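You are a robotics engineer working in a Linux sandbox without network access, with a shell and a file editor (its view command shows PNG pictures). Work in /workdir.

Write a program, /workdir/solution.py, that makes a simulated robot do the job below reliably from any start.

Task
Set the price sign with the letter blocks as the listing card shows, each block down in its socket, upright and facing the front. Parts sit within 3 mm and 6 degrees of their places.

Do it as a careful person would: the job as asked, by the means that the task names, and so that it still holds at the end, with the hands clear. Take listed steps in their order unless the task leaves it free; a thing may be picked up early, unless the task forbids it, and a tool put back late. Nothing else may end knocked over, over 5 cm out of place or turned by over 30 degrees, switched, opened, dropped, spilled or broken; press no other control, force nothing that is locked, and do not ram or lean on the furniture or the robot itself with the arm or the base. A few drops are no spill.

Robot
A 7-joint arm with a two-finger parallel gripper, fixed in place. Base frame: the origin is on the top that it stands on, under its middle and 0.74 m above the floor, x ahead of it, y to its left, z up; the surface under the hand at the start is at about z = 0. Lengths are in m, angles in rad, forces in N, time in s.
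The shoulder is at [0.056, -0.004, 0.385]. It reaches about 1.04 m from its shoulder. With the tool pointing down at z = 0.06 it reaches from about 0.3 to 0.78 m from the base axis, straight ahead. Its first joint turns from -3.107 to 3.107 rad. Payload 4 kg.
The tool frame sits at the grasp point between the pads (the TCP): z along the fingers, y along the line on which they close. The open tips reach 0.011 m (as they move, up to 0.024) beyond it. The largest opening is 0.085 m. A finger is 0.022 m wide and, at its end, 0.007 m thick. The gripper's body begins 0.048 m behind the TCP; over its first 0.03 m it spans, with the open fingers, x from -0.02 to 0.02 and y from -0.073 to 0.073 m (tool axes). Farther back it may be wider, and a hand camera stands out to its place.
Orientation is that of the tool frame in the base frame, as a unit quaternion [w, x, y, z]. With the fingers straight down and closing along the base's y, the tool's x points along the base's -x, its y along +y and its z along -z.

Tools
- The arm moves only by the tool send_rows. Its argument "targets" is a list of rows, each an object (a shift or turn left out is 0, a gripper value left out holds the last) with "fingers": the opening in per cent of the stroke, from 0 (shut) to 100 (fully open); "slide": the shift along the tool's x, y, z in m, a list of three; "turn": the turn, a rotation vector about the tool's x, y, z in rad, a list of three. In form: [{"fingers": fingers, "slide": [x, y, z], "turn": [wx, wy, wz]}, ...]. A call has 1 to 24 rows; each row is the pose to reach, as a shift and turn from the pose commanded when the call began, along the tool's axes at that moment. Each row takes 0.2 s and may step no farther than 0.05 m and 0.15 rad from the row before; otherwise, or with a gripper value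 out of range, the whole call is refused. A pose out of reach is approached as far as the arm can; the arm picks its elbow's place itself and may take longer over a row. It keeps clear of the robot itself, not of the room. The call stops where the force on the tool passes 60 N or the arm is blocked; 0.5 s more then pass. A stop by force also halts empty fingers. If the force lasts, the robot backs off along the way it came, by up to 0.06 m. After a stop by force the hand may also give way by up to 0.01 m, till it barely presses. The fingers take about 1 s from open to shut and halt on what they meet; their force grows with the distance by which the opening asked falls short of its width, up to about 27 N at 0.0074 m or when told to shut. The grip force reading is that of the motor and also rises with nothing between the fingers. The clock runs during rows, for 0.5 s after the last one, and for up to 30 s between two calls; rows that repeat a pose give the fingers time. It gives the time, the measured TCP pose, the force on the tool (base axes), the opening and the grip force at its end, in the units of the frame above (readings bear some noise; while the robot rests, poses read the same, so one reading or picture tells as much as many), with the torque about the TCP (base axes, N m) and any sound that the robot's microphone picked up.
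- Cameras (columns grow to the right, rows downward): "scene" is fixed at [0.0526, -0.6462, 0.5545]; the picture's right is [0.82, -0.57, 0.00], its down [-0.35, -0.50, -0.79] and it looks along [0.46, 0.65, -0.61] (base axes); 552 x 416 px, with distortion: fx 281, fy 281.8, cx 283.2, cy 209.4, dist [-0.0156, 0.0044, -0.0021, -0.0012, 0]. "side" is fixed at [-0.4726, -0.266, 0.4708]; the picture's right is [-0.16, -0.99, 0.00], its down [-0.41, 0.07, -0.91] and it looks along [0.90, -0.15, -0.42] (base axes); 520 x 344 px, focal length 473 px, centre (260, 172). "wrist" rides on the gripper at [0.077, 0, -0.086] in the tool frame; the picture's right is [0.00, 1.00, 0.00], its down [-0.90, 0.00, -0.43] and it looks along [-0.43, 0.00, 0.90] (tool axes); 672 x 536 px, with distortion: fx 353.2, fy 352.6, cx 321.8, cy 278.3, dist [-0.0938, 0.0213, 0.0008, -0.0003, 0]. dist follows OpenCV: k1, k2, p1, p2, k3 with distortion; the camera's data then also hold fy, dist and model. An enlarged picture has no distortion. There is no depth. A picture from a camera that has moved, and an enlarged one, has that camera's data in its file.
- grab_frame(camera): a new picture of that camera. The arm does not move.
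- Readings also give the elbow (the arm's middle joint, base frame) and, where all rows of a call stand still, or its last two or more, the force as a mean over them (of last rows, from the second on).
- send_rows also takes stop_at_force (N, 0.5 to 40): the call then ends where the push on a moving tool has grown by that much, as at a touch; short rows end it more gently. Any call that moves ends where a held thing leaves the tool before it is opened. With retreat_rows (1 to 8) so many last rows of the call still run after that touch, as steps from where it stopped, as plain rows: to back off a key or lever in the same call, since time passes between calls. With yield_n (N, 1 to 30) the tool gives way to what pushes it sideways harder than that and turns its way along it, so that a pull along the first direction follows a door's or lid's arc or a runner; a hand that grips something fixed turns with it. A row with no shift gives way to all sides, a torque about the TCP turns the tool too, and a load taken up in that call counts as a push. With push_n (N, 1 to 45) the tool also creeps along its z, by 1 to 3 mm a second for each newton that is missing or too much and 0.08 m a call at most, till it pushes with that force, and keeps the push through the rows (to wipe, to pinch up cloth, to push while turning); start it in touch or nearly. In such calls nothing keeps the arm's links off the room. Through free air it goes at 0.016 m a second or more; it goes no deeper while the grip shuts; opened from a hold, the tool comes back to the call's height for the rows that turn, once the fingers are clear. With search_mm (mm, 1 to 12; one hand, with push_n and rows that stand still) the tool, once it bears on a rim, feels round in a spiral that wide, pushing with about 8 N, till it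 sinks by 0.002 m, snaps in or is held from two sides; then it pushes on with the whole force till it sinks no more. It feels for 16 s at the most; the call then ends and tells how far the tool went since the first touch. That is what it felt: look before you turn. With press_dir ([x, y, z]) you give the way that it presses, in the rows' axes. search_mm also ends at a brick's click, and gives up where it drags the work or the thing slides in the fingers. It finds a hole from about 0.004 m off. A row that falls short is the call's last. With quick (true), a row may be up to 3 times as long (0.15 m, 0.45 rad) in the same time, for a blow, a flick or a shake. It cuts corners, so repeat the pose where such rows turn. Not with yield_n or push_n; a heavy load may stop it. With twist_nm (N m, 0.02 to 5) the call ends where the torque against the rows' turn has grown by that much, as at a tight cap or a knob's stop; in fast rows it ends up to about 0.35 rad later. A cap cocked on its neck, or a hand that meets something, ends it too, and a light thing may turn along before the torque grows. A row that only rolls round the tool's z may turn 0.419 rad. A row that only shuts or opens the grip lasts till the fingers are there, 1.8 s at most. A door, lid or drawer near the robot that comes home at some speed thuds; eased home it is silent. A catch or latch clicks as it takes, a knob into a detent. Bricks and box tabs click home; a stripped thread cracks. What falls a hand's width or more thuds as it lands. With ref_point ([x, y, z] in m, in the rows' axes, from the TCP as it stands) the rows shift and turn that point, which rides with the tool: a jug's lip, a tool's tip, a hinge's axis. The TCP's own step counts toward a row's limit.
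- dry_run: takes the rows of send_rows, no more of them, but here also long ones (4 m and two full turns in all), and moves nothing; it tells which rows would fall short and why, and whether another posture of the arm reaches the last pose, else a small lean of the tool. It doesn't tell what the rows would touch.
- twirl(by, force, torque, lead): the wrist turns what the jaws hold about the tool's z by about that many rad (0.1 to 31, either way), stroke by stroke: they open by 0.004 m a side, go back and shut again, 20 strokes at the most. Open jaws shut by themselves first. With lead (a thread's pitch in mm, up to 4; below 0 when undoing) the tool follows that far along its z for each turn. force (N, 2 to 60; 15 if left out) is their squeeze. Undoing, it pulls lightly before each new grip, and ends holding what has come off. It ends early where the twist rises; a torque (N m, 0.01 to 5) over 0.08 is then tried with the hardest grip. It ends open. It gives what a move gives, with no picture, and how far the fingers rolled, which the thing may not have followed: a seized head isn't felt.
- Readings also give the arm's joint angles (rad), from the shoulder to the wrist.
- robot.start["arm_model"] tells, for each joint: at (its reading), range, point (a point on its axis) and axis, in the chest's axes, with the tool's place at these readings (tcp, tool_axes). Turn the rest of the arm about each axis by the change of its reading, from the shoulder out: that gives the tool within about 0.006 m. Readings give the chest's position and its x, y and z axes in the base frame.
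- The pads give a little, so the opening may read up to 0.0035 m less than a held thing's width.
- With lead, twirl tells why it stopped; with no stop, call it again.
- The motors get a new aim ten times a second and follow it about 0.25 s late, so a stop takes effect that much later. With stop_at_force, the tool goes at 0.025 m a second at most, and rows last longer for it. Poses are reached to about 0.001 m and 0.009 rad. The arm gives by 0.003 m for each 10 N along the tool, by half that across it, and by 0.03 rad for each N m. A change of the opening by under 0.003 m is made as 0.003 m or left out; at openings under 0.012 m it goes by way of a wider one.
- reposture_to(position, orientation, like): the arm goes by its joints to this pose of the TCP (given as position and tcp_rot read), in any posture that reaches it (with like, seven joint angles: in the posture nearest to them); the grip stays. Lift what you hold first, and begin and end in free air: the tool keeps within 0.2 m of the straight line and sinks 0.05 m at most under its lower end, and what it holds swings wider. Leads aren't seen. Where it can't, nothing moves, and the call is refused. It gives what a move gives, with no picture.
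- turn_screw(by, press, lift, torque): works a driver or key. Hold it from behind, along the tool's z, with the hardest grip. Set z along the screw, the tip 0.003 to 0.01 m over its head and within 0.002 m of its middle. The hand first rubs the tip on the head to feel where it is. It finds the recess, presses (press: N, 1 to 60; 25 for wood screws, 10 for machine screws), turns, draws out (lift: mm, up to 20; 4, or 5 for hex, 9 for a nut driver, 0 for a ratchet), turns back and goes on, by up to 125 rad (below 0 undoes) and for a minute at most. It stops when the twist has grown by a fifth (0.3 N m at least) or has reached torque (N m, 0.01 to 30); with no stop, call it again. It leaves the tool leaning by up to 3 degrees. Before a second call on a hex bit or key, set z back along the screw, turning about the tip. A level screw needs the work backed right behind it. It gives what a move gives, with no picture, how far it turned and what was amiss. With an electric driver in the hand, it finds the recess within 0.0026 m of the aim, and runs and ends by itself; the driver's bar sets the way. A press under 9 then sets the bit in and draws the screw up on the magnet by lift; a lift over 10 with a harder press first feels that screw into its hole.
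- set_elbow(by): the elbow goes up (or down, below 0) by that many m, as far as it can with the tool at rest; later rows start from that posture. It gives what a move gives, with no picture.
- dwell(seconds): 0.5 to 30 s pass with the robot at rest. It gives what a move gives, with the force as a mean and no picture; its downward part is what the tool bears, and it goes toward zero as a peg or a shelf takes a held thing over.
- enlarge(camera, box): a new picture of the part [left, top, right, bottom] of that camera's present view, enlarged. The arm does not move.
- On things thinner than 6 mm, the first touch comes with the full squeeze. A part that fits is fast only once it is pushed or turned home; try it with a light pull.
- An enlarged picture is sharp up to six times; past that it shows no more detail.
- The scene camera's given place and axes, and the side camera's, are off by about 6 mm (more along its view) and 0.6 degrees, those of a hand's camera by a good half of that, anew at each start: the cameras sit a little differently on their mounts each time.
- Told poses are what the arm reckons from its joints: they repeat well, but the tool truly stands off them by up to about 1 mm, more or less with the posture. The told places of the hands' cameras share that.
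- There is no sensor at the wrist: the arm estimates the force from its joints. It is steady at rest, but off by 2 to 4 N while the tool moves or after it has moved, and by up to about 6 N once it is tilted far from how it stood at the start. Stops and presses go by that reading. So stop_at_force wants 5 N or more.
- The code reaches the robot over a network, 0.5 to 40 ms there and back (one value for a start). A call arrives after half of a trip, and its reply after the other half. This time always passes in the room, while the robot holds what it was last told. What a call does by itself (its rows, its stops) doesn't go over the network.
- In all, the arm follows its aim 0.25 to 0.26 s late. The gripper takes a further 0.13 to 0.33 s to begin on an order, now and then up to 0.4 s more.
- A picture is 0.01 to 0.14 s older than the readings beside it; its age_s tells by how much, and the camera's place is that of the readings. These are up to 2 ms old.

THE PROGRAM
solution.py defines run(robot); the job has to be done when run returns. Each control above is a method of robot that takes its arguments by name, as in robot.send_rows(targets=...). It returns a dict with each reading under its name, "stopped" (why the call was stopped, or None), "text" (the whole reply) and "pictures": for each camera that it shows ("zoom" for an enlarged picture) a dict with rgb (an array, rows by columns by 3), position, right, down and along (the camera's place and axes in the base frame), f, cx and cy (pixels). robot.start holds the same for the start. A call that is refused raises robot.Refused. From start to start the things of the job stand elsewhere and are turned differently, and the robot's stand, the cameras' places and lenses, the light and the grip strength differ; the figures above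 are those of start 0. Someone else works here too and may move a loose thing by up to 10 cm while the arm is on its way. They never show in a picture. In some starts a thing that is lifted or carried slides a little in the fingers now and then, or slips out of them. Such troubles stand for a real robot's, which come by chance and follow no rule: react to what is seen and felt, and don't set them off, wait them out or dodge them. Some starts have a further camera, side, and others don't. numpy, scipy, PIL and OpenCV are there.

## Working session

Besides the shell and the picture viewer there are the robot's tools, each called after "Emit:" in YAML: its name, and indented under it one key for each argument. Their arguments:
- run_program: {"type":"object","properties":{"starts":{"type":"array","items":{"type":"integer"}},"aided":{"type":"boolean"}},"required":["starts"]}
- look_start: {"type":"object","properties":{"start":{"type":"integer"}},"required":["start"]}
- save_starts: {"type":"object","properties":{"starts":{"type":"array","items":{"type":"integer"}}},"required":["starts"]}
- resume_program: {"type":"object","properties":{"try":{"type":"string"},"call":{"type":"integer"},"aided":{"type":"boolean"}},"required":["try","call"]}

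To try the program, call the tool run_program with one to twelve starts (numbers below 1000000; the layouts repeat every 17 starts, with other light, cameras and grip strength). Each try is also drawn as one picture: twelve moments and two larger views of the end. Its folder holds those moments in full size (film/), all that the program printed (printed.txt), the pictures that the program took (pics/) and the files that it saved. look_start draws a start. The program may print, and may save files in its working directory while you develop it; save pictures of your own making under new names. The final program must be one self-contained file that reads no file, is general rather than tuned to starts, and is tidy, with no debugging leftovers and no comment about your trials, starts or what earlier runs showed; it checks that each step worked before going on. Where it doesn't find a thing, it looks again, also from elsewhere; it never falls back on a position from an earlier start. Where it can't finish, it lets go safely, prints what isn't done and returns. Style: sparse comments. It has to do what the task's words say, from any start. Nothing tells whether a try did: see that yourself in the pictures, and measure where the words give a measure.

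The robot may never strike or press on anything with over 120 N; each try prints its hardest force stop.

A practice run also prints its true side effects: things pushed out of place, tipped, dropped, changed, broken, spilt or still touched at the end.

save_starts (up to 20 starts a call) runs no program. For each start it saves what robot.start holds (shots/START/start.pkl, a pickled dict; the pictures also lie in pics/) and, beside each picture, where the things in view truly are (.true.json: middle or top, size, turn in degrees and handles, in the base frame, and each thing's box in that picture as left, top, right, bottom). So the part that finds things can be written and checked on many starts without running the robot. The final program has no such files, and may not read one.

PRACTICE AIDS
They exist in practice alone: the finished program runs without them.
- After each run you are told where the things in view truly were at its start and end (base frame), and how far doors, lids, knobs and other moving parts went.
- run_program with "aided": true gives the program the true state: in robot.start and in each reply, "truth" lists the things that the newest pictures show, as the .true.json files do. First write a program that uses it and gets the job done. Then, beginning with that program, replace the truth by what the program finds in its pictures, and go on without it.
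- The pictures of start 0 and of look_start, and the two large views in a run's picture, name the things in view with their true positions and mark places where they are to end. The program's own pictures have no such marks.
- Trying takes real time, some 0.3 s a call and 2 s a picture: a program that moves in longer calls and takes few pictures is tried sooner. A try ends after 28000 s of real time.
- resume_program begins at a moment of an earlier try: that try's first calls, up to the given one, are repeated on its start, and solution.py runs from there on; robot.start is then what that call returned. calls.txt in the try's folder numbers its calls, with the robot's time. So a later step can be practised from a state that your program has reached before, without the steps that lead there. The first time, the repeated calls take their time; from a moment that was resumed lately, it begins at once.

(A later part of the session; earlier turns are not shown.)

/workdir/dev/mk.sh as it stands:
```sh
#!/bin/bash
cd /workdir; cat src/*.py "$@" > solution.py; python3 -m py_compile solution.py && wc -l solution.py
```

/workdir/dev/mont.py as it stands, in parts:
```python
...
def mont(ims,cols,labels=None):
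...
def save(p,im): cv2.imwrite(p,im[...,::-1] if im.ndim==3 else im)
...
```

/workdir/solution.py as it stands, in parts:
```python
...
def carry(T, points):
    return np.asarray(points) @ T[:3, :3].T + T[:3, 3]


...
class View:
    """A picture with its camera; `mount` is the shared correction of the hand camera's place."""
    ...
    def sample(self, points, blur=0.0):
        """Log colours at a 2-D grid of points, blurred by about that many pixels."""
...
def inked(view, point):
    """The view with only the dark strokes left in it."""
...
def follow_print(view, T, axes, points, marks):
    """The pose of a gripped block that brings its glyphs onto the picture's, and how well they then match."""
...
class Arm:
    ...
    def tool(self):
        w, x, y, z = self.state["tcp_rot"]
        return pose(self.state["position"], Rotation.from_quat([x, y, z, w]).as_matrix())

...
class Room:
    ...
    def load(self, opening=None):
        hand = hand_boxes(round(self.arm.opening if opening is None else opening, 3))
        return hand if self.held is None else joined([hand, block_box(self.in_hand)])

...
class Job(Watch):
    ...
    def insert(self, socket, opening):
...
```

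Emit:
run_program:
  starts: [64,59,31,37,43,54]
  aided: true

```text
start 64: the program ran to its end; ended at 674 s after 416 calls; force stops 0; side effects: none; picture: runs/029_start64/film.png
truly, at the start (base frame, m): price sign base middle [0.482, 0.012, 0.022], turned 5.0 degrees; letter j block middle [0.239, 0.011, 0.027], turned 5.0 degrees; letter a block middle [0.674, -0.001, 0.027], turned 7.0 degrees; letter c block middle [0.726, 0.069, 0.027], turned -82.0 degrees; letter k block middle [0.3, 0.074, 0.027], turned 2.0 degrees; letter e block middle [0.178, -0.052, 0.027], turned -89.0 degrees; letter t block middle [0.744, -0.054, 0.027], turned 8.0 degrees; letter x block middle [0.796, 0.016, 0.027], turned 7.0 degrees; letter s block middle [0.176, 0.072, 0.027], turned -1.0 degrees; dollar sign block middle [0.302, -0.05, 0.027], turned -90.0 degrees; digit one block middle [0.788, 0.078, 0.027], turned -83.0 degrees; digit eight block middle [0.682, -0.063, 0.027], turned 6.0 degrees; listing card middle [0.448, 0.304, 0.133], turned -6.0 degrees; digit five block middle [0.238, 0.073, 0.027], turned -1.0 degrees; letter r block middle [0.301, 0.012, 0.027], turned -90.0 degrees; first block board middle [0.239, 0.011, 0.004], turned 1.0 degrees
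truly, at the end (base frame, m): price sign base middle [0.482, 0.012, 0.022], turned 5.0 degrees; letter j block middle [0.404, 0.038, 0.051], turned 5.0 degrees; letter a block middle [0.434, 0.042, 0.051], turned 6.0 degrees; letter c block middle [0.464, 0.045, 0.051], turned 6.0 degrees; letter k block middle [0.494, 0.047, 0.051], turned 5.0 degrees; letter e block middle [0.524, 0.051, 0.051], turned 5.0 degrees; letter t block middle [0.554, 0.053, 0.051], turned 5.0 degrees; letter x block middle [0.41, -0.029, 0.029], turned 6.0 degrees; letter s block middle [0.441, -0.026, 0.029], turned 5.0 degrees; dollar sign block middle [0.5, -0.02, 0.029], turned 5.0 degrees; digit one block middle [0.53, -0.018, 0.029], turned 6.0 degrees; digit eight block middle [0.56, -0.015, 0.029], turned 4.0 degrees; letter r block middle [0.301, 0.012, 0.027], turned -90.0 degrees; letter d block middle [0.665, 0.06, 0.027], turned 96.0 degrees; letter m block middle [0.24, -0.051, 0.027], turned -1.0 degrees; digit three block middle [0.735, 0.007, 0.027], turned 100.0 degrees
The sign is set as the card shows.

start 59: the program ran to its end; ended at 676 s after 412 calls; force stops 0; side effects: none; picture: runs/029_start59/film.png
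truly, at the start (base frame, m): price sign base middle [0.478, -0.031, 0.022], turned -14.0 degrees; letter j block middle [0.237, 0.013, 0.027], turned -1.0 degrees; letter a block middle [0.655, 0.002, 0.027], turned -5.0 degrees; letter c block middle [0.72, 0.06, 0.027], turned -93.0 degrees; letter k block middle [0.304, 0.068, 0.027], turned -4.0 degrees; letter e block middle [0.169, -0.043, 0.027], turned -96.0 degrees; letter t block middle [0.713, -0.064, 0.027], turned -3.0 degrees; letter x block middle [0.778, -0.006, 0.027], turned -5.0 degrees; letter s block middle [0.181, 0.08, 0.027], turned -7.0 degrees; dollar sign block middle [0.293, -0.055, 0.027], turned -96.0 degrees; digit one block middle [0.782, 0.056, 0.027], turned -95.0 degrees; digit eight block middle [0.651, -0.06, 0.027], turned -5.0 degrees; listing card middle [0.47, 0.288, 0.133], turned -1.0 degrees; letter d block middle [0.658, 0.064, 0.027], turned 85.0 degrees; digit three block middle [0.717, -0.002, 0.027], turned 89.0 degrees; letter r block middle [0.299, 0.007, 0.027], turned -97.0 degrees
truly, at the end (base frame, m): price sign base middle [0.478, -0.031, 0.022], turned -14.0 degrees; letter j block middle [0.413, 0.02, 0.051], turned -15.0 degrees; letter a block middle [0.443, 0.013, 0.051], turned -14.0 degrees; letter c block middle [0.472, 0.006, 0.051], turned -14.0 degrees; letter k block middle [0.501, -0.002, 0.051], turned -14.0 degrees; letter e block middle [0.53, -0.01, 0.051], turned -15.0 degrees; letter t block middle [0.559, -0.016, 0.051], turned -14.0 degrees; letter x block middle [0.397, -0.046, 0.029], turned -14.0 degrees; letter s block middle [0.427, -0.053, 0.029], turned -14.0 degrees; dollar sign block middle [0.484, -0.068, 0.029], turned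 -14.0 degrees; digit one block middle [0.514, -0.075, 0.029], turned -13.0 degrees; digit eight block middle [0.543, -0.082, 0.029], turned -14.0 degrees; letter r block middle [0.298, 0.007, 0.027], turned -99.0 degrees; letter d block middle [0.658, 0.064, 0.027], turned 85.0 degrees; letter m block middle [0.231, -0.049, 0.027], turned -7.0 degrees; digit three block middle [0.717, -0.002, 0.027], turned 89.0 degrees
Looking again: the fingers met something.
Looking again: the arm stopped on its way (stopped in row 16: the held thing left the tool; the commanded pose is now the measured one).
The sign is set as the card shows.

start 31: the program ran to its end; ended at 525 s after 322 calls; force stops 0; side effects: none; picture: runs/029_start31/film.png
truly, at the start (base frame, m): price sign base middle [0.491, -0.018, 0.022], turned -3.0 degrees; letter j block middle [0.228, 0.007, 0.027], turned 2.0 degrees; letter a block middle [0.66, 0.003, 0.027], turned -9.0 degrees; letter c block middle [0.73, 0.056, 0.027], turned -97.0 degrees; letter k block middle [0.291, 0.067, 0.027], turned -1.0 degrees; letter e block middle [0.164, -0.054, 0.027], turned -92.0 degrees; letter t block middle [0.713, -0.067, 0.027], turned -8.0 degrees; letter x block middle [0.783, -0.014, 0.027], turned -9.0 degrees; letter s block middle [0.167, 0.07, 0.027], turned -4.0 degrees; dollar sign block middle [0.288, -0.057, 0.027], turned -93.0 degrees; digit one block middle [0.792, 0.047, 0.027], turned -99.0 degrees; digit eight block middle [0.652, -0.059, 0.027], turned -9.0 degrees; digit three block middle [0.722, -0.006, 0.027], turned 84.0 degrees; letter l block middle [0.775, -0.076, 0.027], turned -11.0 degrees; letter d block middle [0.669, 0.064, 0.027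], turned 80.0 degrees; second block board middle [0.722, -0.006, 0.004], turned -8.0 degrees
truly, at the end (base frame, m): price sign base middle [0.491, -0.019, 0.022], turned -3.0 degrees; letter j block middle [0.418, 0.019, 0.051], turned -3.0 degrees; letter a block middle [0.448, 0.018, 0.051], turned -3.0 degrees; letter c block middle [0.478, 0.016, 0.051], turned -3.0 degrees; letter k block middle [0.508, 0.014, 0.051], turned -3.0 degrees; letter e block middle [0.538, 0.012, 0.051], turned -3.0 degrees; letter t block middle [0.568, 0.01, 0.051], turned -3.0 degrees; letter x block middle [0.414, -0.049, 0.029], turned -4.0 degrees; letter s block middle [0.444, -0.051, 0.029], turned -4.0 degrees; dollar sign block middle [0.504, -0.054, 0.029], turned -3.0 degrees; digit one block middle [0.534, -0.055, 0.029], turned -4.0 degrees; digit eight block middle [0.564, -0.057, 0.029], turned -4.0 degrees; letter r block middle [0.29, 0.005, 0.027], turned -93.0 degrees; letter d block middle [0.669, 0.064, 0.027], turned 80.0 degrees; digit three block middle [0.722, -0.006, 0.027], turned 84.0 degrees; second block board middle [0.722, -0.006, 0.004], turned -8.0 degrees
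The sign is set as the card shows.

start 37: the program ran to its end; ended at 746 s after 452 calls; force stops 0; side effects: none; picture: runs/029_start37/film.png
truly, at the start (base frame, m): price sign base middle [0.484, -0.02, 0.022], turned 9.0 degrees; letter j block middle [0.245, 0.023, 0.027], turned 4.0 degrees; letter a block middle [0.664, 0.02, 0.027], turned -2.0 degrees; letter c block middle [0.726, 0.081, 0.027], turned -90.0 degrees; letter k block middle [0.307, 0.085, 0.027], turned 1.0 degrees; letter e block middle [0.183, -0.039, 0.027], turned -90.0 degrees; letter t block middle [0.725, -0.043, 0.027], turned 0.0 degrees; letter x block middle [0.788, 0.019, 0.027], turned -2.0 degrees; letter s block middle [0.183, 0.085, 0.027], turned -2.0 degrees; dollar sign block middle [0.307, -0.039, 0.027], turned -91.0 degrees; digit one block middle [0.788, 0.081, 0.027], turned -92.0 degrees; digit eight block middle [0.663, -0.042, 0.027], turned -2.0 degrees; listing card middle [0.493, 0.293, 0.133], turned -9.0 degrees; digit five block middle [0.245, 0.085, 0.027], turned -3.0 degrees; letter r block middle [0.307, 0.023, 0.027], turned -92.0 degrees; letter d block middle [0.664, 0.082, 0.027], turned 88.0 degrees
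truly, at the end (base frame, m): price sign base middle [0.481, -0.023, 0.022], turned 7.0 degrees; letter j block middle [0.403, 0.001, 0.051], turned 7.0 degrees; letter a block middle [0.433, 0.005, 0.051], turned 7.0 degrees; letter c block middle [0.462, 0.008, 0.051], turned 8.0 degrees; letter k block middle [0.492, 0.012, 0.051], turned 8.0 degrees; letter e block middle [0.521, 0.016, 0.051], turned 7.0 degrees; letter t block middle [0.551, 0.02, 0.051], turned 7.0 degrees; letter x block middle [0.412, -0.067, 0.029], turned 8.0 degrees; letter s block middle [0.441, -0.063, 0.029], turned 8.0 degrees; dollar sign block middle [0.5, -0.055, 0.029], turned 8.0 degrees; digit one block middle [0.532, -0.051, 0.037], turned 7.0 degrees; digit eight block middle [0.561, -0.047, 0.029], turned 7.0 degrees; letter r block middle [0.307, 0.023, 0.027], turned -92.0 degrees; letter d block middle [0.664, 0.082, 0.027], turned 88.0 degrees; letter m block middle [0.245, -0.039, 0.027], turned -2.0 degrees; digit three block middle [0.726, 0.019, 0.027], turned 92.0 degrees
Looking again: the sign has been moved.
The sign is set as the card shows.

start 43: the program ran to its end; ended at 636 s after 383 calls; force stops 0; side effects: none; picture: runs/029_start43/film.png
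truly, at the start (base frame, m): price sign base middle [0.491, -0.041, 0.022], turned -3.0 degrees; letter j block middle [0.231, 0.014, 0.027], turned 4.0 degrees; letter a block middle [0.663, 0.012, 0.027], turned -5.0 degrees; letter c block middle [0.729, 0.07, 0.027], turned -93.0 degrees; letter k block middle [0.293, 0.076, 0.027], turned 1.0 degrees; letter e block middle [0.169, -0.048, 0.027], turned -90.0 degrees; letter t block middle [0.721, -0.054, 0.027], turned -3.0 degrees; letter x block middle [0.787, 0.004, 0.027], turned -5.0 degrees; letter s block middle [0.169, 0.076, 0.027], turned -2.0 degrees; dollar sign block middle [0.293, -0.048, 0.027], turned -91.0 degrees; digit one block middle [0.791, 0.066, 0.027], turned -95.0 degrees; digit eight block middle [0.659, -0.05, 0.027], turned -5.0 degrees; digit three block middle [0.725, 0.008, 0.027], turned 89.0 degrees; letter l block middle [0.783, -0.057, 0.027], turned -7.0 degrees; letter r block middle [0.293, 0.014, 0.027], turned -91.0 degrees; second block board middle [0.725, 0.008, 0.004], turned -4.0 degrees
truly, at the end (base frame, m): price sign base middle [0.491, -0.041, 0.022], turned -3.0 degrees; letter j block middle [0.418, -0.003, 0.051], turned -4.0 degrees; letter a block middle [0.448, -0.004, 0.051], turned -3.0 degrees; letter c block middle [0.478, -0.006, 0.051], turned -3.0 degrees; letter k block middle [0.508, -0.008, 0.051], turned -3.0 degrees; letter e block middle [0.538, -0.01, 0.051], turned -2.0 degrees; letter t block middle [0.568, -0.011, 0.051], turned -3.0 degrees; letter x block middle [0.414, -0.071, 0.029], turned -3.0 degrees; letter s block middle [0.444, -0.072, 0.029], turned -3.0 degrees; dollar sign block middle [0.505, -0.076, 0.029],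 turned -3.0 degrees; digit one block middle [0.534, -0.077, 0.029], turned -2.0 degrees; digit eight block middle [0.564, -0.079, 0.029], turned -3.0 degrees; letter r block middle [0.293, 0.014, 0.027], turned -91.0 degrees; letter d block middle [0.667, 0.074, 0.027], turned 85.0 degrees; digit three block middle [0.725, 0.008, 0.027], turned 89.0 degrees; letter m block middle [0.231, -0.048, 0.027], turned -2.0 degrees
Looking again: the arm stopped on its way (stopped in row 17: the held thing left the tool; the commanded pose is now the measured one).
Looking again: no grasp for the block.
The sign is set as the card shows.

start 54: the program ran to its end; ended at 1085 s after 520 calls; force stops 0; side effects: none; picture: runs/029_start54/film.png
truly, at the start (base frame, m): price sign base middle [0.484, -0.02, 0.022], turned 9.0 degrees; letter j block middle [0.245, 0.023, 0.027], turned 4.0 degrees; letter a block middle [0.664, 0.02, 0.027], turned -2.0 degrees; letter c block middle [0.726, 0.081, 0.027], turned -90.0 degrees; letter k block middle [0.307, 0.085, 0.027], turned 1.0 degrees; letter e block middle [0.183, -0.039, 0.027], turned -90.0 degrees; letter t block middle [0.725, -0.043, 0.027], turned 0.0 degrees; letter x block middle [0.788, 0.019, 0.027], turned -2.0 degrees; letter s block middle [0.183, 0.085, 0.027], turned -2.0 degrees; dollar sign block middle [0.307, -0.039, 0.027], turned -91.0 degrees; digit one block middle [0.788, 0.081, 0.027], turned -92.0 degrees; digit eight block middle [0.663, -0.042, 0.027], turned -2.0 degrees; digit three block middle [0.726, 0.019, 0.027], turned 92.0 degrees; letter l block middle [0.787, -0.043, 0.027], turned -4.0 degrees; letter r block middle [0.307, 0.023, 0.027],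 turned -92.0 degrees; letter d block middle [0.664, 0.082, 0.027], turned 88.0 degrees
truly, at the end (base frame, m): price sign base middle [0.484, -0.02, 0.022], turned 9.0 degrees; letter j block middle [0.404, 0.002, 0.051], turned 10.0 degrees; letter a block middle [0.435, 0.007, 0.051], turned 10.0 degrees; letter c block middle [0.464, 0.012, 0.051], turned 9.0 degrees; letter k block middle [0.494, 0.016, 0.051], turned 9.0 degrees; letter e block middle [0.523, 0.022, 0.051], turned 10.0 degrees; letter t block middle [0.553, 0.026, 0.051], turned 9.0 degrees; letter x block middle [0.789, -0.008, 0.027], turned 0.0 degrees; letter s block middle [0.446, -0.06, 0.029], turned 9.0 degrees; dollar sign block middle [0.505, -0.051, 0.029], turned 10.0 degrees; digit one block middle [0.798, 0.027, 0.027], turned -98.0 degrees; digit eight block middle [0.564, -0.041, 0.029], turned 9.0 degrees; letter r block middle [0.307, 0.023, 0.027], turned -92.0 degrees; letter d block middle [0.664, 0.082, 0.027], turned 88.0 degrees; letter m block middle [0.245, -0.039, 0.027], turned -2.0 degrees; digit three block middle [0.726, 0.019, 0.027], turned 92.0 degrees
Looking again: the block is not between the fingers.
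Looking again: no grasp for the block.
Looking again: no grasp for the block.
Looking again: no grasp for the block.
Looking again: no grasp for the block.
Looking again: no grasp for the block.
Looking again: no grasp for the block.
Looking again: no grasp for the block.
Looking again: no grasp for the block.
Looking again: no grasp for the block.
Looking again: no grasp for the block.
Looking again: no grasp for the block.
Looking again: no grasp for the block.
Looking again: no grasp for the block.
Looking again: no grasp for the block.
Looking again: no grasp for the block.
Looking again: no grasp for the block.
Looking again: no grasp for the block.
Looking again: no grasp for the block.
Looking again: no grasp for the block.
Looking again: no grasp for the block.
Looking again: no grasp for the block.
Looking again: no grasp for the block.
Looking again: no grasp for the block.
Looking again: no grasp for the block.
Looking again: no grasp for the block.
Looking again: no grasp for the block.
Looking again: no grasp for the block.
Looking again: no grasp for the block.
Looking again: no grasp for the block.
Looking again: no grasp for the block.
Looking again: no grasp for the block.
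Looking again: no grasp for the block.
Looking again: no grasp for the block.
Not done: front row, place 1.
Not done: front row, place 5.
```

```bash
cd /workdir && grep -n "pick 1\|inspect" runs/029_start37/log.txt; awk '/pick 1/{f=1} f' runs/029_start37/log.txt | cut -c1-220 | head -90
```

```text
130: 607.2 #366 pick 1 to [590, -175, 19] up c0.93 tilt 7>8 roll -4>30 w24
136: 634.2 #381 pick 1 to [533, -46, 29] up c0.46 tilt 0>0 roll -62>15 w24
162: 732.6 #442 inspect 
166: 741.8 #449 STUCK inspect the sign has been moved
167: 741.8 #449 inspect 
 607.2 #366 pick 1 to [590, -175, 19] up c0.93 tilt 7>8 roll -4>30 w24
 619.0 #371   pre [-1.4, 0.4, 26.0] true [-0.1, 0.5, 26.3] up [127.7, 2.4, -991.8]
 625.4 #375   hold d [-0.0, 0.3, -0.3] rot [0.4, -0.0, -11.9]  ('err', [-0.5, -0.3, -0.7], 0, 'true', [-0.8, 0.5, 26.4])
 631.4 #377 STOP 7: touch F [-0.1, -1.6, 0.6] [588.2, -175.1, 45.6]
 631.4 #377 release off [0.7, -0.2, 1.0]
 634.2 #380 note_spares -> [('a', [183.0, 22.0]), ('b', [245.0, -40.0]), ('c', [307.0, 23.0]), ('d', [244.0, 84.0]), ('e', [725.0, 19.0]), ('f', [786.0, -43.0]), ('g', [663.0, 81.0])]
 634.2 #381 pick 1 to [533, -46, 29] up c0.46 tilt 0>0 roll -62>15 w24
 642.5 #386   pre [-0.4, 0.5, 25.9] true [0.0, -0.2, 26.1] up [-4.3, 1.1, -1000.0]
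 649.2 #390   hold d [2.7, 0.2, -1.1] rot [-0.9, 108.1, 4.7]  ('err', [1.2, 0.3, -1.3], 0, 'true', [1.1, -0.1, 26.1])
 652.4 #392   hold d [0.0, -0.0, 0.1] rot [-0.4, 0.0, -4.4]  ('err', [1.6, -0.4, -0.8], 6, 'true', [0.7, 0.5, 25.7])
 656.7 #395 STOP 4: touch F [-0.8, -0.1, 2.4] [534.3, -46.5, 66.1]
 659.8 #396 PUSH None [535.1, -46.2, 65.7] [-0.1, -0.8, 8.4]
 661.3 #397 PUSH None [535.1, -46.2, 65.7] [-0.1, -0.8, 8.6]
 661.3 #398   hold d [0.0, 0.0, 0.4] rot [0.6, -0.0, -5.7]  ('err', [1.7, -0.3, -0.5], 7, 'true', [0.6, 0.5, 25.8])
 664.4 #401 STOP 4: touch F [0.5, -2.4, 0.0] [532.4, -45.7, 65.3]
 667.9 #404 STOP 4: touch F [1.6, -0.6, 1.1] [533.8, -46.9, 67.2]
 671.6 #407 STOP 5: touch F [0.7, 0.1, 0.8] [535.4, -45.3, 64.6]
 675.3 #410 STOP 5: touch F [1.2, 0.1, 0.1] [532.5, -45.8, 64.7]
 679.0 #413 STOP 5: touch F [3.2, -1.8, 0.5] [535.8, -44.7, 64.2]
 682.6 #416 STOP 4: touch F [0.2, 0.5, 1.3] [533.1, -47.4, 67.5]
 686.1 #419 STOP 4: touch F [0.0, 0.5, 0.1] [535.3, -47.5, 67.3]
 689.9 #422 STOP 4: touch F [0.9, -0.3, 1.0] [532.4, -45.0, 64.4]
 707.0 #423 PUSH 4 [529.3, -51.3, 61.2] [10.1, -3.3, 6.7]
 708.2 #424 STOP 3: touch F [1.1, 0.3, 0.6] [529.4, -51.2, 61.1]
 708.2 #424 release off [-5.0, -4.4, 6.9]
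 711.0 #427   sign True [3.3, -2.3, 0.1] -34.6
 711.0 #427 note_spares -> [('a', [183.0, 22.0]), ('b', [245.0, -40.0]), ('c', [307.0, 23.0]), ('d', [244.0, 84.0]), ('e', [725.0, 19.0]), ('f', [786.0, -43.0]), ('g', [663.0, 81.0])]
 711.0 #428 pick a to [183, 22, 27] up c1.32 tilt 30>30 roll 22>-4 w24
 717.7 #433   pre [5.3, 0.2, 24.6] true [6.6, -0.0, 24.2] up [-499.9, -0.8, -866.1]
 724.5 #437   hold d [0.0, -0.1, 0.1] rot [-0.2, -0.0, -14.1]  ('err', [-1.9, -0.2, -0.4], 0, 'true', [7.2, 0.1, 25.0])
 729.9 #439 STOP 5: touch F [1.6, 0.8, 2.6] [190.6, 22.8, 52.1]
 729.9 #439 release off [0.3, 0.7, 1.1]
 732.6 #442 inspect 
 737.6 #445   sign False [0.0, 0.0, 0.0] 0.0
 737.6 #445 find_sign_again 
 741.8 #449 find_sign_again -> ([480.4, -23.5, 0.0], np.float64(7.7))
 741.8 #449 STUCK inspect the sign has been moved
 741.8 #449 inspect 
 745.9 #452 END real 676
```

```bash
cd /workdir && for s in 64 59 31 37 43 54; do echo == $s; grep -A0 "survey\|SHOVE\|shove\|nudge\|hindr\|STUCK" runs/029_start$s/log.txt | cut -c1-260 | uniq | head -14; done
```

```text
== 64
  47.8 #33 SHOVE S [175.8, 72.2, 27.0] [-0.7, -28.0, -0.0] 0 0.71
  69.4 #43 SHOVE 1 [787.9, 77.6, 27.0] [3.1, -27.8, -0.0] 0 0.31
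--
 358.4 #234 nudge_plan -> ('X', ('1', [792.8, 50.8, 27.0], [19.9, 2.2, 0.0], 'lean', 8, [762.9, 47.5, 37.6]))
 377.5 #243 nudge -> (True, [('X', [796.0, 16.5, 27.0], 6, np.True_), ('1', [812.8, 53.3, 27.0], -84, np.True_)])
--
 443.9 #284 nudge_plan -> ('S', ('S', [175.4, 45.3, 27.0], [-19.9, 1.9, 0.0], 'lean', 30, [213.0, 41.6, 43.6]))
 468.1 #293 nudge -> (True, [('e', [176.8, 9.7, 27.0], 2, np.True_), ('S', [155.7, 46.1, 27.0], -6, np.True_)])
--
 472.7 #296 hindrance 1 e
== 59
  59.6 #37 SHOVE S [173.2, 81.3, 27.0] [-4.1, -27.7, -0.0] 0.008 0.71
  90.4 #51 SHOVE X [787.0, -5.7, 27.0] [2.1, 27.9, -0.0] 0.008 0.31
--
 234.3 #139 STUCK step the fingers met something
--
 298.8 #177 STUCK step the arm stopped on its way (stopped in row 16: the held thing left the tool; the commanded pose is now the measured one)
--
 545.3 #339 nudge_plan -> ('S', ('S', [170.0, 53.2, 27.0], [-14.8, 2.6, 0.0], 'lean', 30, [207.1, 46.5, 43.6]))
 567.6 #348 nudge -> (True, [('e', [176.1, 18.8, 27.0], -4, np.True_), ('S', [156.0, 56.5, 27.0], -10, np.True_)])
--
 573.2 #352 hindrance 1 e
== 31
  47.0 #33 SHOVE S [167.2, 70.4, 27.0] [-2.5, -27.9, 0.0] 0 0.71
  81.7 #47 SHOVE X [791.1, -15.7, 27.0] [-5.1, -27.5, -0.0] 0.008 0.31
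--
 379.8 #237 hindrance 1 f
--
 443.1 #276 nudge_plan -> ('S', ('a', [164.9, 8.4, 27.0], [-25.0, 0.0, 0.0], 'lean', 30, [202.6, 8.3, 38.6]))
 467.3 #285 nudge -> (True, [('a', [138.9, 7.8, 27.0], -1, np.True_), ('S', [165.7, 42.6, 27.0], -7, np.True_)])
== 37
  60.6 #37 SHOVE S [173.5, 85.4, 27.0] [-2.2, -27.9, -0.0] 0.008 0.71
--
  83.8 #50 SHOVE 1 [786.6, 80.9, 27.0] [-0.1, -28.0, -0.0] 0 0.31
--
 416.5 #262 nudge_plan -> ('X', ('1', [789.0, 54.5, 27.0], [20.0, 0.1, -0.0], 'lean', 8, [758.9, 54.3, 37.6]))
 435.4 #271 nudge -> (True, [('X', [786.8, 18.6, 27.0], -2, np.True_), ('1', [808.3, 53.7, 27.0], -89, np.True_)])
--
 498.6 #312 nudge_plan -> ('S', ('S', [174.6, 57.3, 27.0], [-14.9, 1.5, 0.0], 'lean', 23, [209.9, 53.7, 43.7]))
 523.4 #321 nudge -> (True, [('a', [182.9, 21.9, 27.0], -178, np.True_), ('S', [160.4, 58.5, 27.0], -5, np.True_)])
--
 529.0 #324 hindrance 1 a
--
 741.8 #449 STUCK inspect the sign has been moved
== 43
  46.7 #33 SHOVE E [169.3, -48.9, 27.0] [-0.5, 28.0, -0.0] 0 0.71
  69.2 #43 SHOVE X [786.9, 4.1, 27.0] [-2.1, -27.9, -0.0] 0 0.31
--
 207.7 #122 STUCK step the arm stopped on its way (stopped in row 17: the held thing left the tool; the commanded pose is now the measured one)
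--
 435.8 #271 nudge_plan -> ('E', ('a', [168.9, 13.3, 27.0], [-25.0, -0.7, 0.0], 'lean', 30, [206.6, 14.3, 38.6]))
 459.1 #280 nudge -> (True, [('a', [144.1, 12.2, 27.0], 2, np.True_), ('E', [169.8, -21.7, 27.0], -87, np.True_)])
--
 520.4 #320 nudge_plan -> ('X', ('f', [782.7, -58.3, 27.0], [19.9, -2.3, -0.0], 'lean', 8, [752.8, -54.9, 37.6]))
 542.1 #329 nudge -> (True, [('X', [786.0, -23.3, 27.0], -1, np.True_), ('f', [802.3, -60.7, 27.0], 174, np.True_)])
--
 546.3 #332 nudge_plan -> ('X', None)
 546.3 #332 nudge -> (False, [('X', [786.0, -23.3, 27.0], -1, np.True_), ('f', [802.3, -60.7, 27.0], 174, np.True_)])
 557.4 #335 STUCK step no grasp for the block
== 54
  47.4 #33 SHOVE E [182.8, -38.9, 27.0] [-0.5, 28.0, -0.0] 0 0.71
  68.3 #43 SHOVE X [787.5, 19.3, 27.0] [-0.5, -28.0, 0.0] 0 0.31
--
 128.0 #70 STUCK step the block is not between the fingers
--
 372.4 #233 nudge_plan -> ('E', ('E', [182.0, -12.1, 27.0], [-20.0, -0.7, 0.0], 'lean', 23, [217.5, -10.9, 43.7]))
 393.2 #242 nudge -> (True, [('d', [182.5, 23.1, 27.0], -179, np.True_), ('E', [162.5, -12.3, 27.0], -87, np.True_)])
--
 398.1 #245 hindrance 1 d
--
 504.7 #304 nudge_plan -> ('X', None)
 504.7 #304 nudge -> (False, [('X', [788.1, -7.6, 27.0], 0, np.True_), ('b', [787.1, -42.9, 27.0], 176, np.True_), ('1', [797.0, 27.0, 27.0], -98, np.True_)])
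 518.8 #307 STUCK step no grasp for the block
--
```

```bash
cd /workdir && sed -n 1,447p src/bb_read.py
```

```text
# ---------------------------------------------------------------- reading

def ink(view, points, stroke):
    """How much darker than the paper around it each point is, in log units; `stroke` is in grid steps."""
    light = view.sample(points, 0.5).mean(2)
    size = int(stroke) | 1
    paper = cv2.morphologyEx(cv2.GaussianBlur(light, (0, 0), 1), cv2.MORPH_CLOSE, np.ones((size, size)))
    return np.maximum(paper - light, 0)


def signature(marks):
    """A glyph's shape freed of its place and size, and its aspect; None for a blank face."""
    strength = np.percentile(marks, 96)
    if strength < 0.3:
        return None
    count, labels, stats, _ = cv2.connectedComponentsWithStats((marks > strength / 2).astype(np.uint8))
    middle = labels[marks.shape[0] // 5:-marks.shape[0] // 5, marks.shape[1] // 5:-marks.shape[1] // 5]
    inner = np.bincount(middle.ravel(), minlength=count)
    keep = (inner > 0.25 * stats[:, 4]) & (stats[:, 4] > 0.005 * marks.size) & (np.arange(count) > 0)
    if stats[keep, 4].sum() < 0.035 * marks.size:
        return None
    shape = np.clip(2 * marks / strength - 0.5, 0, 1) * cv2.dilate(keep[labels].astype(np.uint8), np.ones((3, 3)))
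    m = cv2.moments(shape.astype(np.float32))
    spread = np.sqrt(np.array([m["mu20"], m["mu02"]]) / m["m00"]) + 1e-3
    x, y = np.meshgrid(*(m[k] / m["m00"] + np.linspace(-2.7, 2.7, 64) * s for k, s in zip(("m10", "m01"), spread)))
    shape = cv2.remap(shape.astype(np.float32), x.astype(np.float32), y.astype(np.float32), cv2.INTER_LINEAR)
    shape = cv2.GaussianBlur(shape, (0, 0), 1.5)[::2, ::2].ravel()
    return unit(shape - shape.mean()), np.log(spread[0] / spread[1])


def likeness(a, b):
    return float(a[0] @ b[0] - 0.5 * max(abs(a[1] - b[1]) - 0.08, 0))


def cell(socket):
    """A cell of the card, in the frame of the middle of the card's foot."""
    face = pose(R=turn(EX * (np.pi / 2 - CARD_LEAN)))
    return face @ pose([(socket[1] - 2.5) * CELL_PITCH, CELL_UP[socket[0]], 0])


def flat_pose(model, seen):
    """The level pose that takes the model's points nearest to the seen ones."""
    a, b = (p[:, 0] + 1j * p[:, 1] for p in (model, seen))
    R = turn(UP * np.angle(np.sum((b - b.mean()) * np.conj(a - a.mean()))))
    return pose((seen.mean(0) - R @ model.mean(0)) * [1, 1, 0], R)


def find_card(view, guess):
    """The card's pose, from large glyphs that stand as the sign's sockets do."""
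    points = grid(guess @ cell(("front", 2.5)) @ pose([0, 0.06, 0]), 0.55, 0.3, 0.0015)
    mask = (ink(view, points, 17) > 0.4) & view.within(points)
    mask = cv2.morphologyEx(mask.astype(np.uint8), cv2.MORPH_OPEN, np.ones((3, 3)))
    rays = np.array([points[y + h // 2, x + w // 2] - view.eye
                     for x, y, w, h, _ in cv2.connectedComponentsWithStats(mask)[2][1:]
                     if 17 < h < 60 and 6 < w < 50]).reshape(-1, 3)
    rays = rays[rays[:, 2] < -0.02]
    cells = np.array([cell(s)[:3, 3] for s in SOCKETS])
    seen = view.eye + rays[None] * ((cells[:, 2:] - view.eye[2]) / rays[:, 2])[..., None]
    best, least = None, 0.008
    for i, j in itertools.permutations(range(len(rays)), 2):
        if abs(norm(seen[0, i] - seen[5, j]) - 5 * CELL_PITCH) < 0.03:
            card = flat_pose(cells[[0, 5]], seen[[0, 5], [i, j]])
            nearest = seen[np.arange(len(cells)), norm(seen - carry(card, cells)[:, None]).argmin(1)]
            card = flat_pose(cells, nearest)
            error = norm(nearest - carry(card, cells))
            if error.mean() < least and error.max() < 0.018:
                best, least = card, error.mean()
    return best


def read_card(view, card):
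    glyphs = {s: signature(ink(view, grid(card @ cell(s), 0.03, 0.038, 0.0006), 36)) for s in SOCKETS}
    return glyphs if all(glyphs.values()) else None


def card_boxes(card):
    """The card with its prop, and the wall that it stands before."""
    face = placed(span((-CARD[0] / 2, CARD[0] / 2), (0, CARD[1]), (-0.07, 0.005)),
                  pose(R=turn(EX * (np.pi / 2 - CARD_LEAN))))
    return placed(joined([face, span((-0.22, 0.22), (0.1, 0.2), (0, 0.15)),
                          span((-0.7, 0.7), (0.19, 0.6), (0, 2))]), card)


# A block's faces as seen from outside: pose and half height. Its top and its front bear the glyph.
FACES = [(pose(UP * BLOCK[2]), BLOCK[0]), (pose(-UP * BLOCK[2], turn(EX * np.pi)), BLOCK[0])] + [
    (pose(R=turn(UP * k * np.pi / 2)) @ pose(-EY * BLOCK[1], turn(EX * np.pi / 2)), BLOCK[2]) for k in range(4)]
LABELS = [F @ pose(EY * (half - BLOCK[0]) * 0.9) for F, half in FACES]
MARKED = (0, 2)
SAME_SHAPE = [pose(R=turn(EX * flip) @ turn(UP * k * np.pi / 2)) for flip in (0, np.pi) for k in range(4)]


def read_label(T, sights):
    """(seen, glyph) of the upper square of a face, from the view that shows it best."""
    coarse = grid(T, 0.009, 0.009, 0.0045).reshape(-1, 3) + T[:3, 2] * 0.0005
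    best, most = None, 15
    for view, blockers, drift in sights:
        at = drift @ T
        slant = unit(view.eye - at[:3, 3]) @ at[:3, 2]
        pixels = slant * 0.024 / view.pixel(at[:3, 3])
        if slant > 0.25 and pixels > most and view.sees(carry(drift, coarse), blockers).all():
            best, most = (view, at), pixels
    if best is None:
        return False, None
    return True, signature(ink(best[0], grid(best[1], 0.0105, 0.0108, 0.0003), 27))


class Block:
    """A block's pose and how well its glyph matches each known one. Once `sure`, the pose has the glyph's axes."""

    def __init__(self, T, socket=None):
        self.T = T
        self.socket = socket
        self.sights = []
        self.scores = {}
        self.sure = False
        self.examined = set()
        self.shunned = []

    def shows(self, key):
        return key in self.scores and 1 - self.scores[key] < min(0.08, 2 * (1.002 - max(self.scores.values())))

    def label(self, F):
        return read_label(self.T @ F, [(v, b, then @ inv(self.T)) for v, b, then in self.sights])

    def read(self, view, blockers, glyphs):
        """Adds a view, and tries each way round that the block may lie. Spare blocks are known by their tops alone."""
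        self.sights = self.sights[-3:] + [(view, blockers, self.T)]
        options = []
        for S in SAME_SHAPE:
            faces = [self.label(S @ F) for F in LABELS]
            (_, top), (_, front) = (faces[k] for k in MARKED)
            plausible = all((glyph is not None) == (k in MARKED) for k, (seen, glyph) in enumerate(faces) if seen)
            scores = {}
            for key, glyph in glyphs.items():
                shown = [g for g in ([top, top, front] * plausible if key in SOCKETS else [top]) if g]
                if shown:
                    scores[key] = np.mean([likeness(glyph, g) for g in shown])
            if scores:
                options.append((S, scores))
        if not options:
            return
        S, self.scores = max(options, key=lambda o: max(o[1].values()))
        key = max(self.scores, key=self.scores.get)
        rival = max((scores.get(key, 0) for other, scores in options if other is not S), default=0)
        self.sure = sum(map(self.shows, glyphs)) == 1 and self.scores[key] - rival > (0.25 if key in SOCKETS else 0.08)
        self.T = self.T @ S
        self.sights = [(v, b, then @ S) for v, b, then in self.sights]


def inked(view, point):
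    """The view with only the dark strokes left in it."""
    size = int(0.006 / view.pixel(point)) | 1
    light = cv2.GaussianBlur(view.levels[0].mean(2), (0, 0), 0.0002 / view.pixel(point))
    strokes = copy.copy(view)
    strokes.levels = {0: cv2.morphologyEx(light, cv2.MORPH_BLACKHAT, np.ones((size, size)))}
    return strokes


def take_print(view, T):
    """The glyphs that a block turns to the camera, as points in its frame and their ink; None if there is none."""
    eye = carry(inv(T), view.eye)
    faces = [grid(F, 0.0102, half - 0.002, 0.0004) for F, half in (FACES[k] for k in MARKED)
             if unit(eye - F[:3, 3]) @ F[:3, 2] > 0.2]
    if not faces:
        return None
    points = np.concatenate(faces)
    return points, inked(view, T[:3, 3]).sample(carry(T, points))


def follow_print(view, T, axes, points, marks):
    """The pose of a gripped block that brings its glyphs onto the picture's, and how well they then match."""
    strokes = inked(view, T[:3, 3])

    def moved(step):
        return nudged(T, np.concatenate([axes @ step[:3], axes @ step[3:]]))

    def plain(image, blur):
        image = cv2.GaussianBlur(np.minimum(image, np.percentile(image, 90)), (0, 0), blur).ravel()
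        return unit(image - image.mean())

    def seen(step, blur):
        return plain(strokes.sample(carry(moved(step), points)), blur)

    def refined(step, shift, swing):
        freedom = np.array([shift, 0.001, 0.004, 0.002, swing, 0.01])
        for blur in (2.5, 2.5, 2.5, 1.2, 1.2, 1.2):
            wanted, now = plain(marks, blur), seen(step, blur)
            J = np.stack([(seen(step + d, blur) - seen(step - d, blur)) / 0.06 for d in np.diag(freedom) * 0.03], 1)
            noise = max(0.1 * norm(wanted - now), 0.01)
            step = step + freedom * np.linalg.solve(J.T @ J + noise ** 2 * np.eye(6),
                                                    J.T @ (wanted - now) - noise ** 2 * step / freedom)
        return step, now @ wanted

    rough = plain(marks, 2.5)
    step = max((np.array([0, 0, z, 0, pitch, 0]) for z in np.arange(-12, 17) * 0.001 for pitch in (0, -0.25, 0.25)),
               key=lambda s: seen(s, 2.5) @ rough - 0.15 * abs(s[4]))
    # One picture tells little about depth and swing, so they count only where they are plain.
    step, match = refined(step, 0.002, 0.05)
    if abs(step[4]) < 0.08:
        step, match = refined(step * [1, 1, 1, 1, 0, 1], 0.00005, 0.0001)
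    return moved(step), match


# ---------------------------------------------------------------- finding things

def wooden_places(view, centre):
    """Level patches of wood colour that have about the sign's size, the likeliest first."""
    found = [(norm(half - SIGN), T) for least in (0.15, 0.22, 0.32, 0.42)
             for area, T, half in patches(view, functools.partial(is_wood, least=least),
                                          np.array([*centre[:2], 0.03]), 0.6, 0.003)
             if 0.012 < area < 0.05 and half[0] < 0.15]
    places = []
    for _, T in sorted(found, key=lambda f: f[0]):
        if all(norm((T - other)[:3, 3]) > 0.03 for other in places):
            places.append(T)
    return places


def sign_near(view, model, places):
    """The best fit of the sign from round these poses, or None."""
    best, most = None, 0.7
    for place, x, y in itertools.product(places, *[(0, -0.011, 0.011)] * 2):
        T, share, count = fit([view], model, place @ pose([x, y, 0]), (0.008, 0.005, 0.003, 0.002, 0.002),
                              NOTHING, LEVEL_ANY_HEIGHT)
        if share > most and count > 80:
            best, most = T, share
    return best


def spot_sign(view, centre, model):
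    places = [T @ pose(R=turn(UP * flip)) for T in wooden_places(view, centre) for flip in (0, np.pi)]
    T = sign_near(view, model, places)
    return None if T is None else shifted(T, -UP * T[2, 3])


def roughness(view, spot, half):
    """The strongest edges on the table round a spot; infinite if it is out of sight."""
    points = grid(pose(spot), half, half, 0.002)
    if not view.sees(points[::5, ::5].reshape(-1, 3), NOTHING).all():
        return np.inf
    colours = view.sample(points, 0.002 / view.pixel(spot))
    return np.percentile(np.abs(colours - cv2.GaussianBlur(colours, (0, 0), 2)).max(2), 99)


LYING = turn(EY * np.pi / 2)


def top_faces(view, centre, half, height, lying, most):
    """Places and turns at which a level plane shows the outline of a block's upper face."""
    step = 0.001
    points = grid(pose([*centre[:2], height]), half, half, step)
    colours = view.sample(points, 0.5 * step / view.pixel(centre))
    tint = colours - white_of(view)
    coarse = points[::4, ::4]
    free = view.sees(coarse.reshape(-1, 3), NOTHING).reshape(coarse.shape[:2]).astype(np.uint8)
    pale = (np.ptp(tint, axis=2) < 0.2) & (colours.mean(2) > np.log(45))
    pale &= cv2.resize(free, pale.shape, interpolation=cv2.INTER_NEAREST) > 0
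    plausible = cv2.blur(pale.astype(np.float32), (17, 17)) > 0.45
    gx, gy = (cv2.Scharr(colours, cv2.CV_32F, *d) / 16 for d in ((1, 0), (0, 1)))
    xx, xy, yy = (gx * gx).mean(2), (gx * gy).mean(2), (gy * gy).mean(2)
    best, best_angle = np.zeros(pale.shape, np.float32), np.zeros(pale.shape)
    size, middle = pale.shape, (pale.shape[0] // 2,) * 2
    sides = (19, 12) if lying else (12, 12)
    for angle in np.radians(np.arange(0, 180 if lying else 90, 7.5)):
        c, s = np.cos(angle), -np.sin(angle)
        across = [np.sqrt(np.maximum(xx * a * a + 2 * xy * a * b + yy * b * b, 0)) for a, b in ((c, s), (-s, c))]
        M = cv2.getRotationMatrix2D(middle, -np.degrees(angle), 1)
        score = 1
        for k in range(2):
            edge = np.maximum(across[k] - 1.5 * across[1 - k] - 0.006, 0)
            edge = cv2.warpAffine((edge / (edge + 0.04)).astype(np.float32), M, size)
            length = 2 * sides[1 - k] - 3
            edge = cv2.blur(edge, (1, length) if k == 0 else (length, 1))
            edge = cv2.dilate(edge, np.ones((1, 2) if k == 0 else (2, 1)))
            for way in (-1, 1):
                score = score * (np.roll(edge, way * sides[k], 1 - k) + 0.06)
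        score = cv2.warpAffine(score ** 0.25, M, size, flags=cv2.INTER_LINEAR | cv2.WARP_INVERSE_MAP)
        best_angle[score > best] = angle
        best = np.maximum(best, score)
    best *= plausible
    rows, columns = np.nonzero((best == cv2.dilate(best, np.ones((9, 9)))) & (best > 0.3))
    order = np.argsort(-best[rows, columns])[:most]
    return [(points[r, c], best_angle[r, c], best[r, c]) for r, c in zip(rows[order], columns[order])]


def support(view, point, sign):
    """The heights of what a block at that place may stand on."""
    if sign is not None:
        local = carry(inv(sign), point)
        if (np.abs(local[:2]) < SIGN).all():
            return [ROW_TOP["back" if local[1] > 0 else "front"]]
    around = grid(pose([*point[:2], BOARD_TOP]), 0.028, 0.028, 0.004)
    green = is_green(view.sample(around, 1), white_of(view))[view.within(around)]
    share = green.mean() if len(green) else 0
    return [BOARD_TOP] * int(share > 0.08) + [0.0] * int(share < 0.4)


def looks_pale(view, T, blockers):
    """Whether each face in sight has a block's colour."""
    white = white_of(view)
    for F, half in FACES:
        face = T @ F
        points = grid(face, 0.0095, half - 0.0025, 0.0019)
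        shown = view.sees(points.reshape(-1, 3) + face[:3, 2] * 0.0005, blockers)
        if unit(view.eye - face[:3, 3]) @ face[:3, 2] > 0.12 and shown.mean() > 0.25:
            colours = view.sample(points, 1).reshape(-1, 3)[shown]
            unprinted = colours[colours.mean(1) >= np.percentile(colours.mean(1), 35)]
            if is_pale(unprinted, white, shaded=face[2, 2] < 0.8).mean() < 0.7:
                return False
    return True


CLEARLY, HARDLY = 0.68, 0.42


def edge_share(view, T, blockers):
    """The share of a block's edges that show in the view; None if too few are in sight."""
    _, _, offsets, contrast = match_edges(view, block_edges, T, 0.0015, blockers)
    if len(offsets) < 20:
        return None
    near = np.abs(offsets) < max(0.0008, 1.2 * view.pixel(T[:3, 3]))
    return np.mean(near * np.interp(contrast, (0.015, 0.035), (0, 1)))


def fit_block(view, T, blockers, reaches=(0.002, 0.001), freedom=LEVEL):
    T = fit([view], block_edges, T, reaches, blockers, freedom)[0]
    return T, edge_share(view, T, blockers)


def block_at(view, T, blockers, **options):
    """The fitted pose if the view clearly shows a block there, else None."""
    T, share = fit_block(view, T, blockers, **options)
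    return T if share and share > CLEARLY and looks_pale(view, T, blockers) else None


def spot_blocks(view, centre, half, sign, known):
    """Poses of the blocks that the view shows besides the known things."""
    found = []
    for lying, tops in ((False, (0.043, 0.056, 0.075)), (True, (0.027, 0.046, 0.068))):
        size = BLOCK[0] if lying else BLOCK[2]
        for height in tops:
            for top, angle, _ in top_faces(view, centre, half, height, lying, 24):
                if hidden(view.eye, top[None] - UP * 0.002, known)[0]:
                    continue
                for ground in (0.0, BOARD_TOP, *ROW_TOP.values()):
                    at = view.eye + (top - view.eye) * (ground + 2 * size - view.eye[2]) / (top[2] - view.eye[2])
                    if abs(at[2] - height) < 0.012 and ground in support(view, at, sign):
                        T = pose(at - UP * size, turn(UP * angle) @ (LYING if lying else np.eye(3)))
                        found.append(fit_block(view, T, known))
    chosen = []
    for T, _ in sorted((f for f in found if f[1] and f[1] > HARDLY), key=lambda f: -f[1]):
        taken = joined([known, *map(block_box, chosen)])
        if clearance(block_box(T), taken) > -0.002 and not hidden(view.eye, T[None, :3, 3], taken)[0]:
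            T = block_at(view, T, taken, reaches=(0.001, 0.001))
            if T is not None:
                chosen.append(T)
    return chosen


# ---------------------------------------------------------------- blocks that lean

ATTITUDES = np.array([turn(UP * 2.4 * k) @ turn(EX * np.arccos((k + 0.5) / 170)) @ turn(UP * spin * np.pi / 14)
                      for k in range(170) for spin in range(7)])
SLOPES = 12
DOT = 0.0015


def block_layers(view, points, explained):
    """On a grid of points: how well an edge of each slope shows, and lastly where a block's colour is unexplained."""
    colours = view.sample(points, 0.4 * DOT / view.pixel(points.mean((0, 1))))
    gx, gy = (cv2.Scharr(colours, cv2.CV_32F, *d) / 16 for d in ((1, 0), (0, 1)))
    layers = []
    for angle in np.arange(SLOPES) * np.pi / SLOPES:
        c, s = np.cos(angle), np.sin(angle)
        edge = np.maximum(norm(gy * c - gx * s) - 1.5 * norm(gx * c + gy * s) - 0.012, 0)
        dx, dy = round(3 * c), round(3 * s)
        stroke = cv2.line(np.zeros((7, 7), np.float32), (3 - dx, 3 - dy), (3 + dx, 3 + dy), 1)
        edge = cv2.filter2D((edge / (edge + 0.04)).astype(np.float32), -1, stroke / stroke.sum())
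        layers.append(3 * np.log(1 + cv2.dilate(edge, np.ones((2, 2))) / 0.1))
    pale = cv2.morphologyEx(np.uint8(is_pale(colours, white_of(view))), cv2.MORPH_CLOSE, np.ones((4, 4)))
    beyond = view.eye + 1.5 * (points[::2, ::2] - view.eye)
    new = np.uint8(view.sees(beyond.reshape(-1, 3), explained)).reshape(beyond.shape[:2])
    return np.uint8([*layers, pale * (5 + 7 * cv2.resize(new, pale.shape))]) * view.within(points)


def block_scores(view, spots, explained):
    """How much of a block shows, by attitude and by dot of a plane across the line of sight; and each spot's dot."""
    sight = view.eye - spots.mean(0)
    plane = pose(spots.mean(0), turn(unit(np.cross(UP, sight)) * np.arccos(unit(sight)[2])))
    turns = plane[:3, :3].T @ ATTITUDES
    near = np.where(turns[:, 2] > 0, BLOCK, -BLOCK)

    def dots(local):
        return local[:, 1::-1] * [-1, 1] * norm(sight) / (norm(sight) - local[:, 2:]) / DOT

    def probe(point):
        return dots((turns @ (near * point)[..., None])[..., 0])

    probes = [(SLOPES, probe(point)) for point in corners(np.eye(4), 0.65)]
    for k, sides in itertools.product(range(3), ((0.97, 0.97), (0.97, -0.97), (-0.97, 0.97))):
        a, b = (probe(np.roll([end, *sides], k)) for end in (-0.48, 0.48))
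        slope = np.round(np.arctan2(*(b - a).T) / np.pi * SLOPES).astype(int) % SLOPES
        probes += [(slope, a), (slope, b)]
    at = np.round(dots(carry(inv(plane), spots))).astype(int)
    half, rim = np.abs(at).max(), 20
    layers = block_layers(view, grid(plane, *[(half + rim) * DOT] * 2, DOT), explained)
    windows = np.lib.stride_tricks.sliding_window_view(layers, [2 * half + 1] * 2, (1, 2))
    scores = sum(windows[(layer, *np.round(rim + offset).astype(int).T)] for layer, offset in probes)
    return scores.reshape(len(turns), -1), (at + half) @ [2 * half + 1, 1]


def agreement(views, T, blockers, play=0.0):
    """How well the views that have a block in sight bear its pose out, each within `play`; and their number."""
    shares = []
    for view in views:
        own = fit_block(view, T, blockers, freedom=NEARLY_STILL)[0] if play else T
        own = own if apart(own, T)[0] < play else T
        share = edge_share(view, own, blockers)
        if share is not None:
            shares.append(share * looks_pale(view, own, blockers))
    return ((np.mean(shares) + min(shares)) / 2 if shares else 0), len(shares)


def leaning_block(views, centre, half, solids, explained):
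    """The pose, in any attitude, of a further block that the views agree on; or None."""
    guesses = []
    for height in (0.026, 0.07):
        spots = np.concatenate([grid(pose([*centre[:2], height + z]), half, half, 0.002).reshape(-1, 3)
                                for z in np.arange(-7, 15) * 0.002])
        maps = [block_scores(view, spots, explained) for view in views]
        likely = np.argsort(-sum(scores.max(0)[dot].astype(int) for scores, dot in maps))[:20000]
        total = sum(scores[:, dot[likely]].astype(np.int16) for scores, dot in maps)
        best = total.max(0)
        for _ in range(25):
            k = best.argmax()
            guesses.append(pose(spots[likely[k]], ATTITUDES[total[:, k].argmax()]))
            best[norm(spots[likely] - spots[likely[k]]) < 0.005] = 0
    found, most = None, CLEARLY
    for T in guesses:
        T = fit(views, block_edges, T, (0.003, 0.002, 0.0015, 0.001), solids, FREE)[0]
        share, count = agreement(views, T, solids)
        sunk = underside(T) < -0.003 or clearance(block_box(T), solids) < -SOCKET_DEPTH - 0.003
        if share > most and count > 1 and not sunk and clearance(block_box(T), explained) > -0.003:
            found, most = T, share
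    return found
```

```bash
cd /workdir && ls runs/029_start37/*.pkl | tail -8; ls runs/029_start37/pics/*.png | tail -14; cat dev/mont.py
```

```text
runs/029_start37/050_obs.pkl
runs/029_start37/057_obs.pkl
runs/029_start37/060_obs.pkl
runs/029_start37/271_obs.pkl
runs/029_start37/321_obs.pkl
runs/029_start37/390_hold.pkl
runs/029_start37/445_sign.pkl
runs/029_start37/452_obs.pkl
runs/029_start37/pics/426_zoom.png
runs/029_start37/pics/429_zoom.png
runs/029_start37/pics/432_zoom.png
runs/029_start37/pics/437_zoom.png
runs/029_start37/pics/439_zoom.png
runs/029_start37/pics/445_zoom.png
runs/029_start37/pics/475_zoom.png
runs/029_start37/pics/478_zoom.png
runs/029_start37/pics/481_zoom.png
runs/029_start37/pics/486_zoom.png
runs/029_start37/pics/491_zoom.png
runs/029_start37/pics/494_zoom.png
runs/029_start37/pics/498_wrist.png
runs/029_start37/pics/501_zoom.png
import sys,pickle,cv2,numpy as np,glob,os
def mont(ims,cols,labels=None):
    h=max(i.shape[0] for i in ims);w=max(i.shape[1] for i in ims)
    rows=(len(ims)+cols-1)//cols
    out=np.zeros((h*rows,w*cols,3),np.uint8)
    for k,i in enumerate(ims):
        if i.ndim==2: i=np.dstack([i]*3)
        r,c=divmod(k,cols); out[r*h:r*h+i.shape[0],c*w:c*w+i.shape[1]]=i
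        if labels: cv2.putText(out,str(labels[k]),(c*w+3,r*h+14),0,0.5,(255,255,0),1)
    return out
def save(p,im): cv2.imwrite(p,im[...,::-1] if im.ndim==3 else im)
if __name__=='__main__':
    ss=sorted(int(os.path.basename(d)) for d in glob.glob('shots/*'))
    S={s:pickle.load(open(f'shots/{s}/start.pkl','rb')) for s in ss}
    for s in ss: print(s,list(S[s]['pictures']),S[s]['position'],S[s]['tcp_rot'],S[s]['pictures']['scene']['position'],S[s]['pictures']['wrist']['f'],S[s]['pictures']['wrist']['rgb'].shape,S[s]['pictures']['scene']['rgb'].shape)
    for cam in['scene','wrist']:
        for k in range(0,len(ss),6):
            save(f'view/m_{cam}_{k//6}.png',mont([S[s]['pictures'][cam]['rgb'] for s in ss[k:k+6]],3,ss[k:k+6]))
```

```bash
cd /workdir && dev/mk.sh >/dev/null && python3 - <<'E'
import sys; sys.path.insert(0,'dev'); sys.path.insert(0,'.')
from mont import *
from solution import *
d='runs/029_start37/'
ims=[cv2.imread(d+f'pics/{n}_zoom.png')[...,::-1] for n in (432,437,475,501)]
ims=[cv2.resize(i,None,fx=620/max(i.shape),fy=620/max(i.shape)) for i in ims]
save('view/a.png',mont(ims,2,['pre','aim','after release','inspect']))
D=pickle.load(open(d+'390_hold.pkl','rb'))
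v=View(D['pic'],D['mount'],D['hand']); tool=D['tool']; pts,marks=D['gp']
print(marks.shape)
save('view/b.png',cv2.resize(np.uint8(np.clip(np.hstack([marks,inked(v,(tool@D['held'])[:3,3]).sample(carry(tool@D['held'],pts)),inked(v,(tool@D['held'])[:3,3]).sample(carry(tool@D['found'],pts))])*150,0,255)),None,fx=6,fy=6))
print(follow_print(v,tool@D['held'],tool[:3,:3],pts,marks)[1])
E
```

```text
(51, 53)
0.94529283
```

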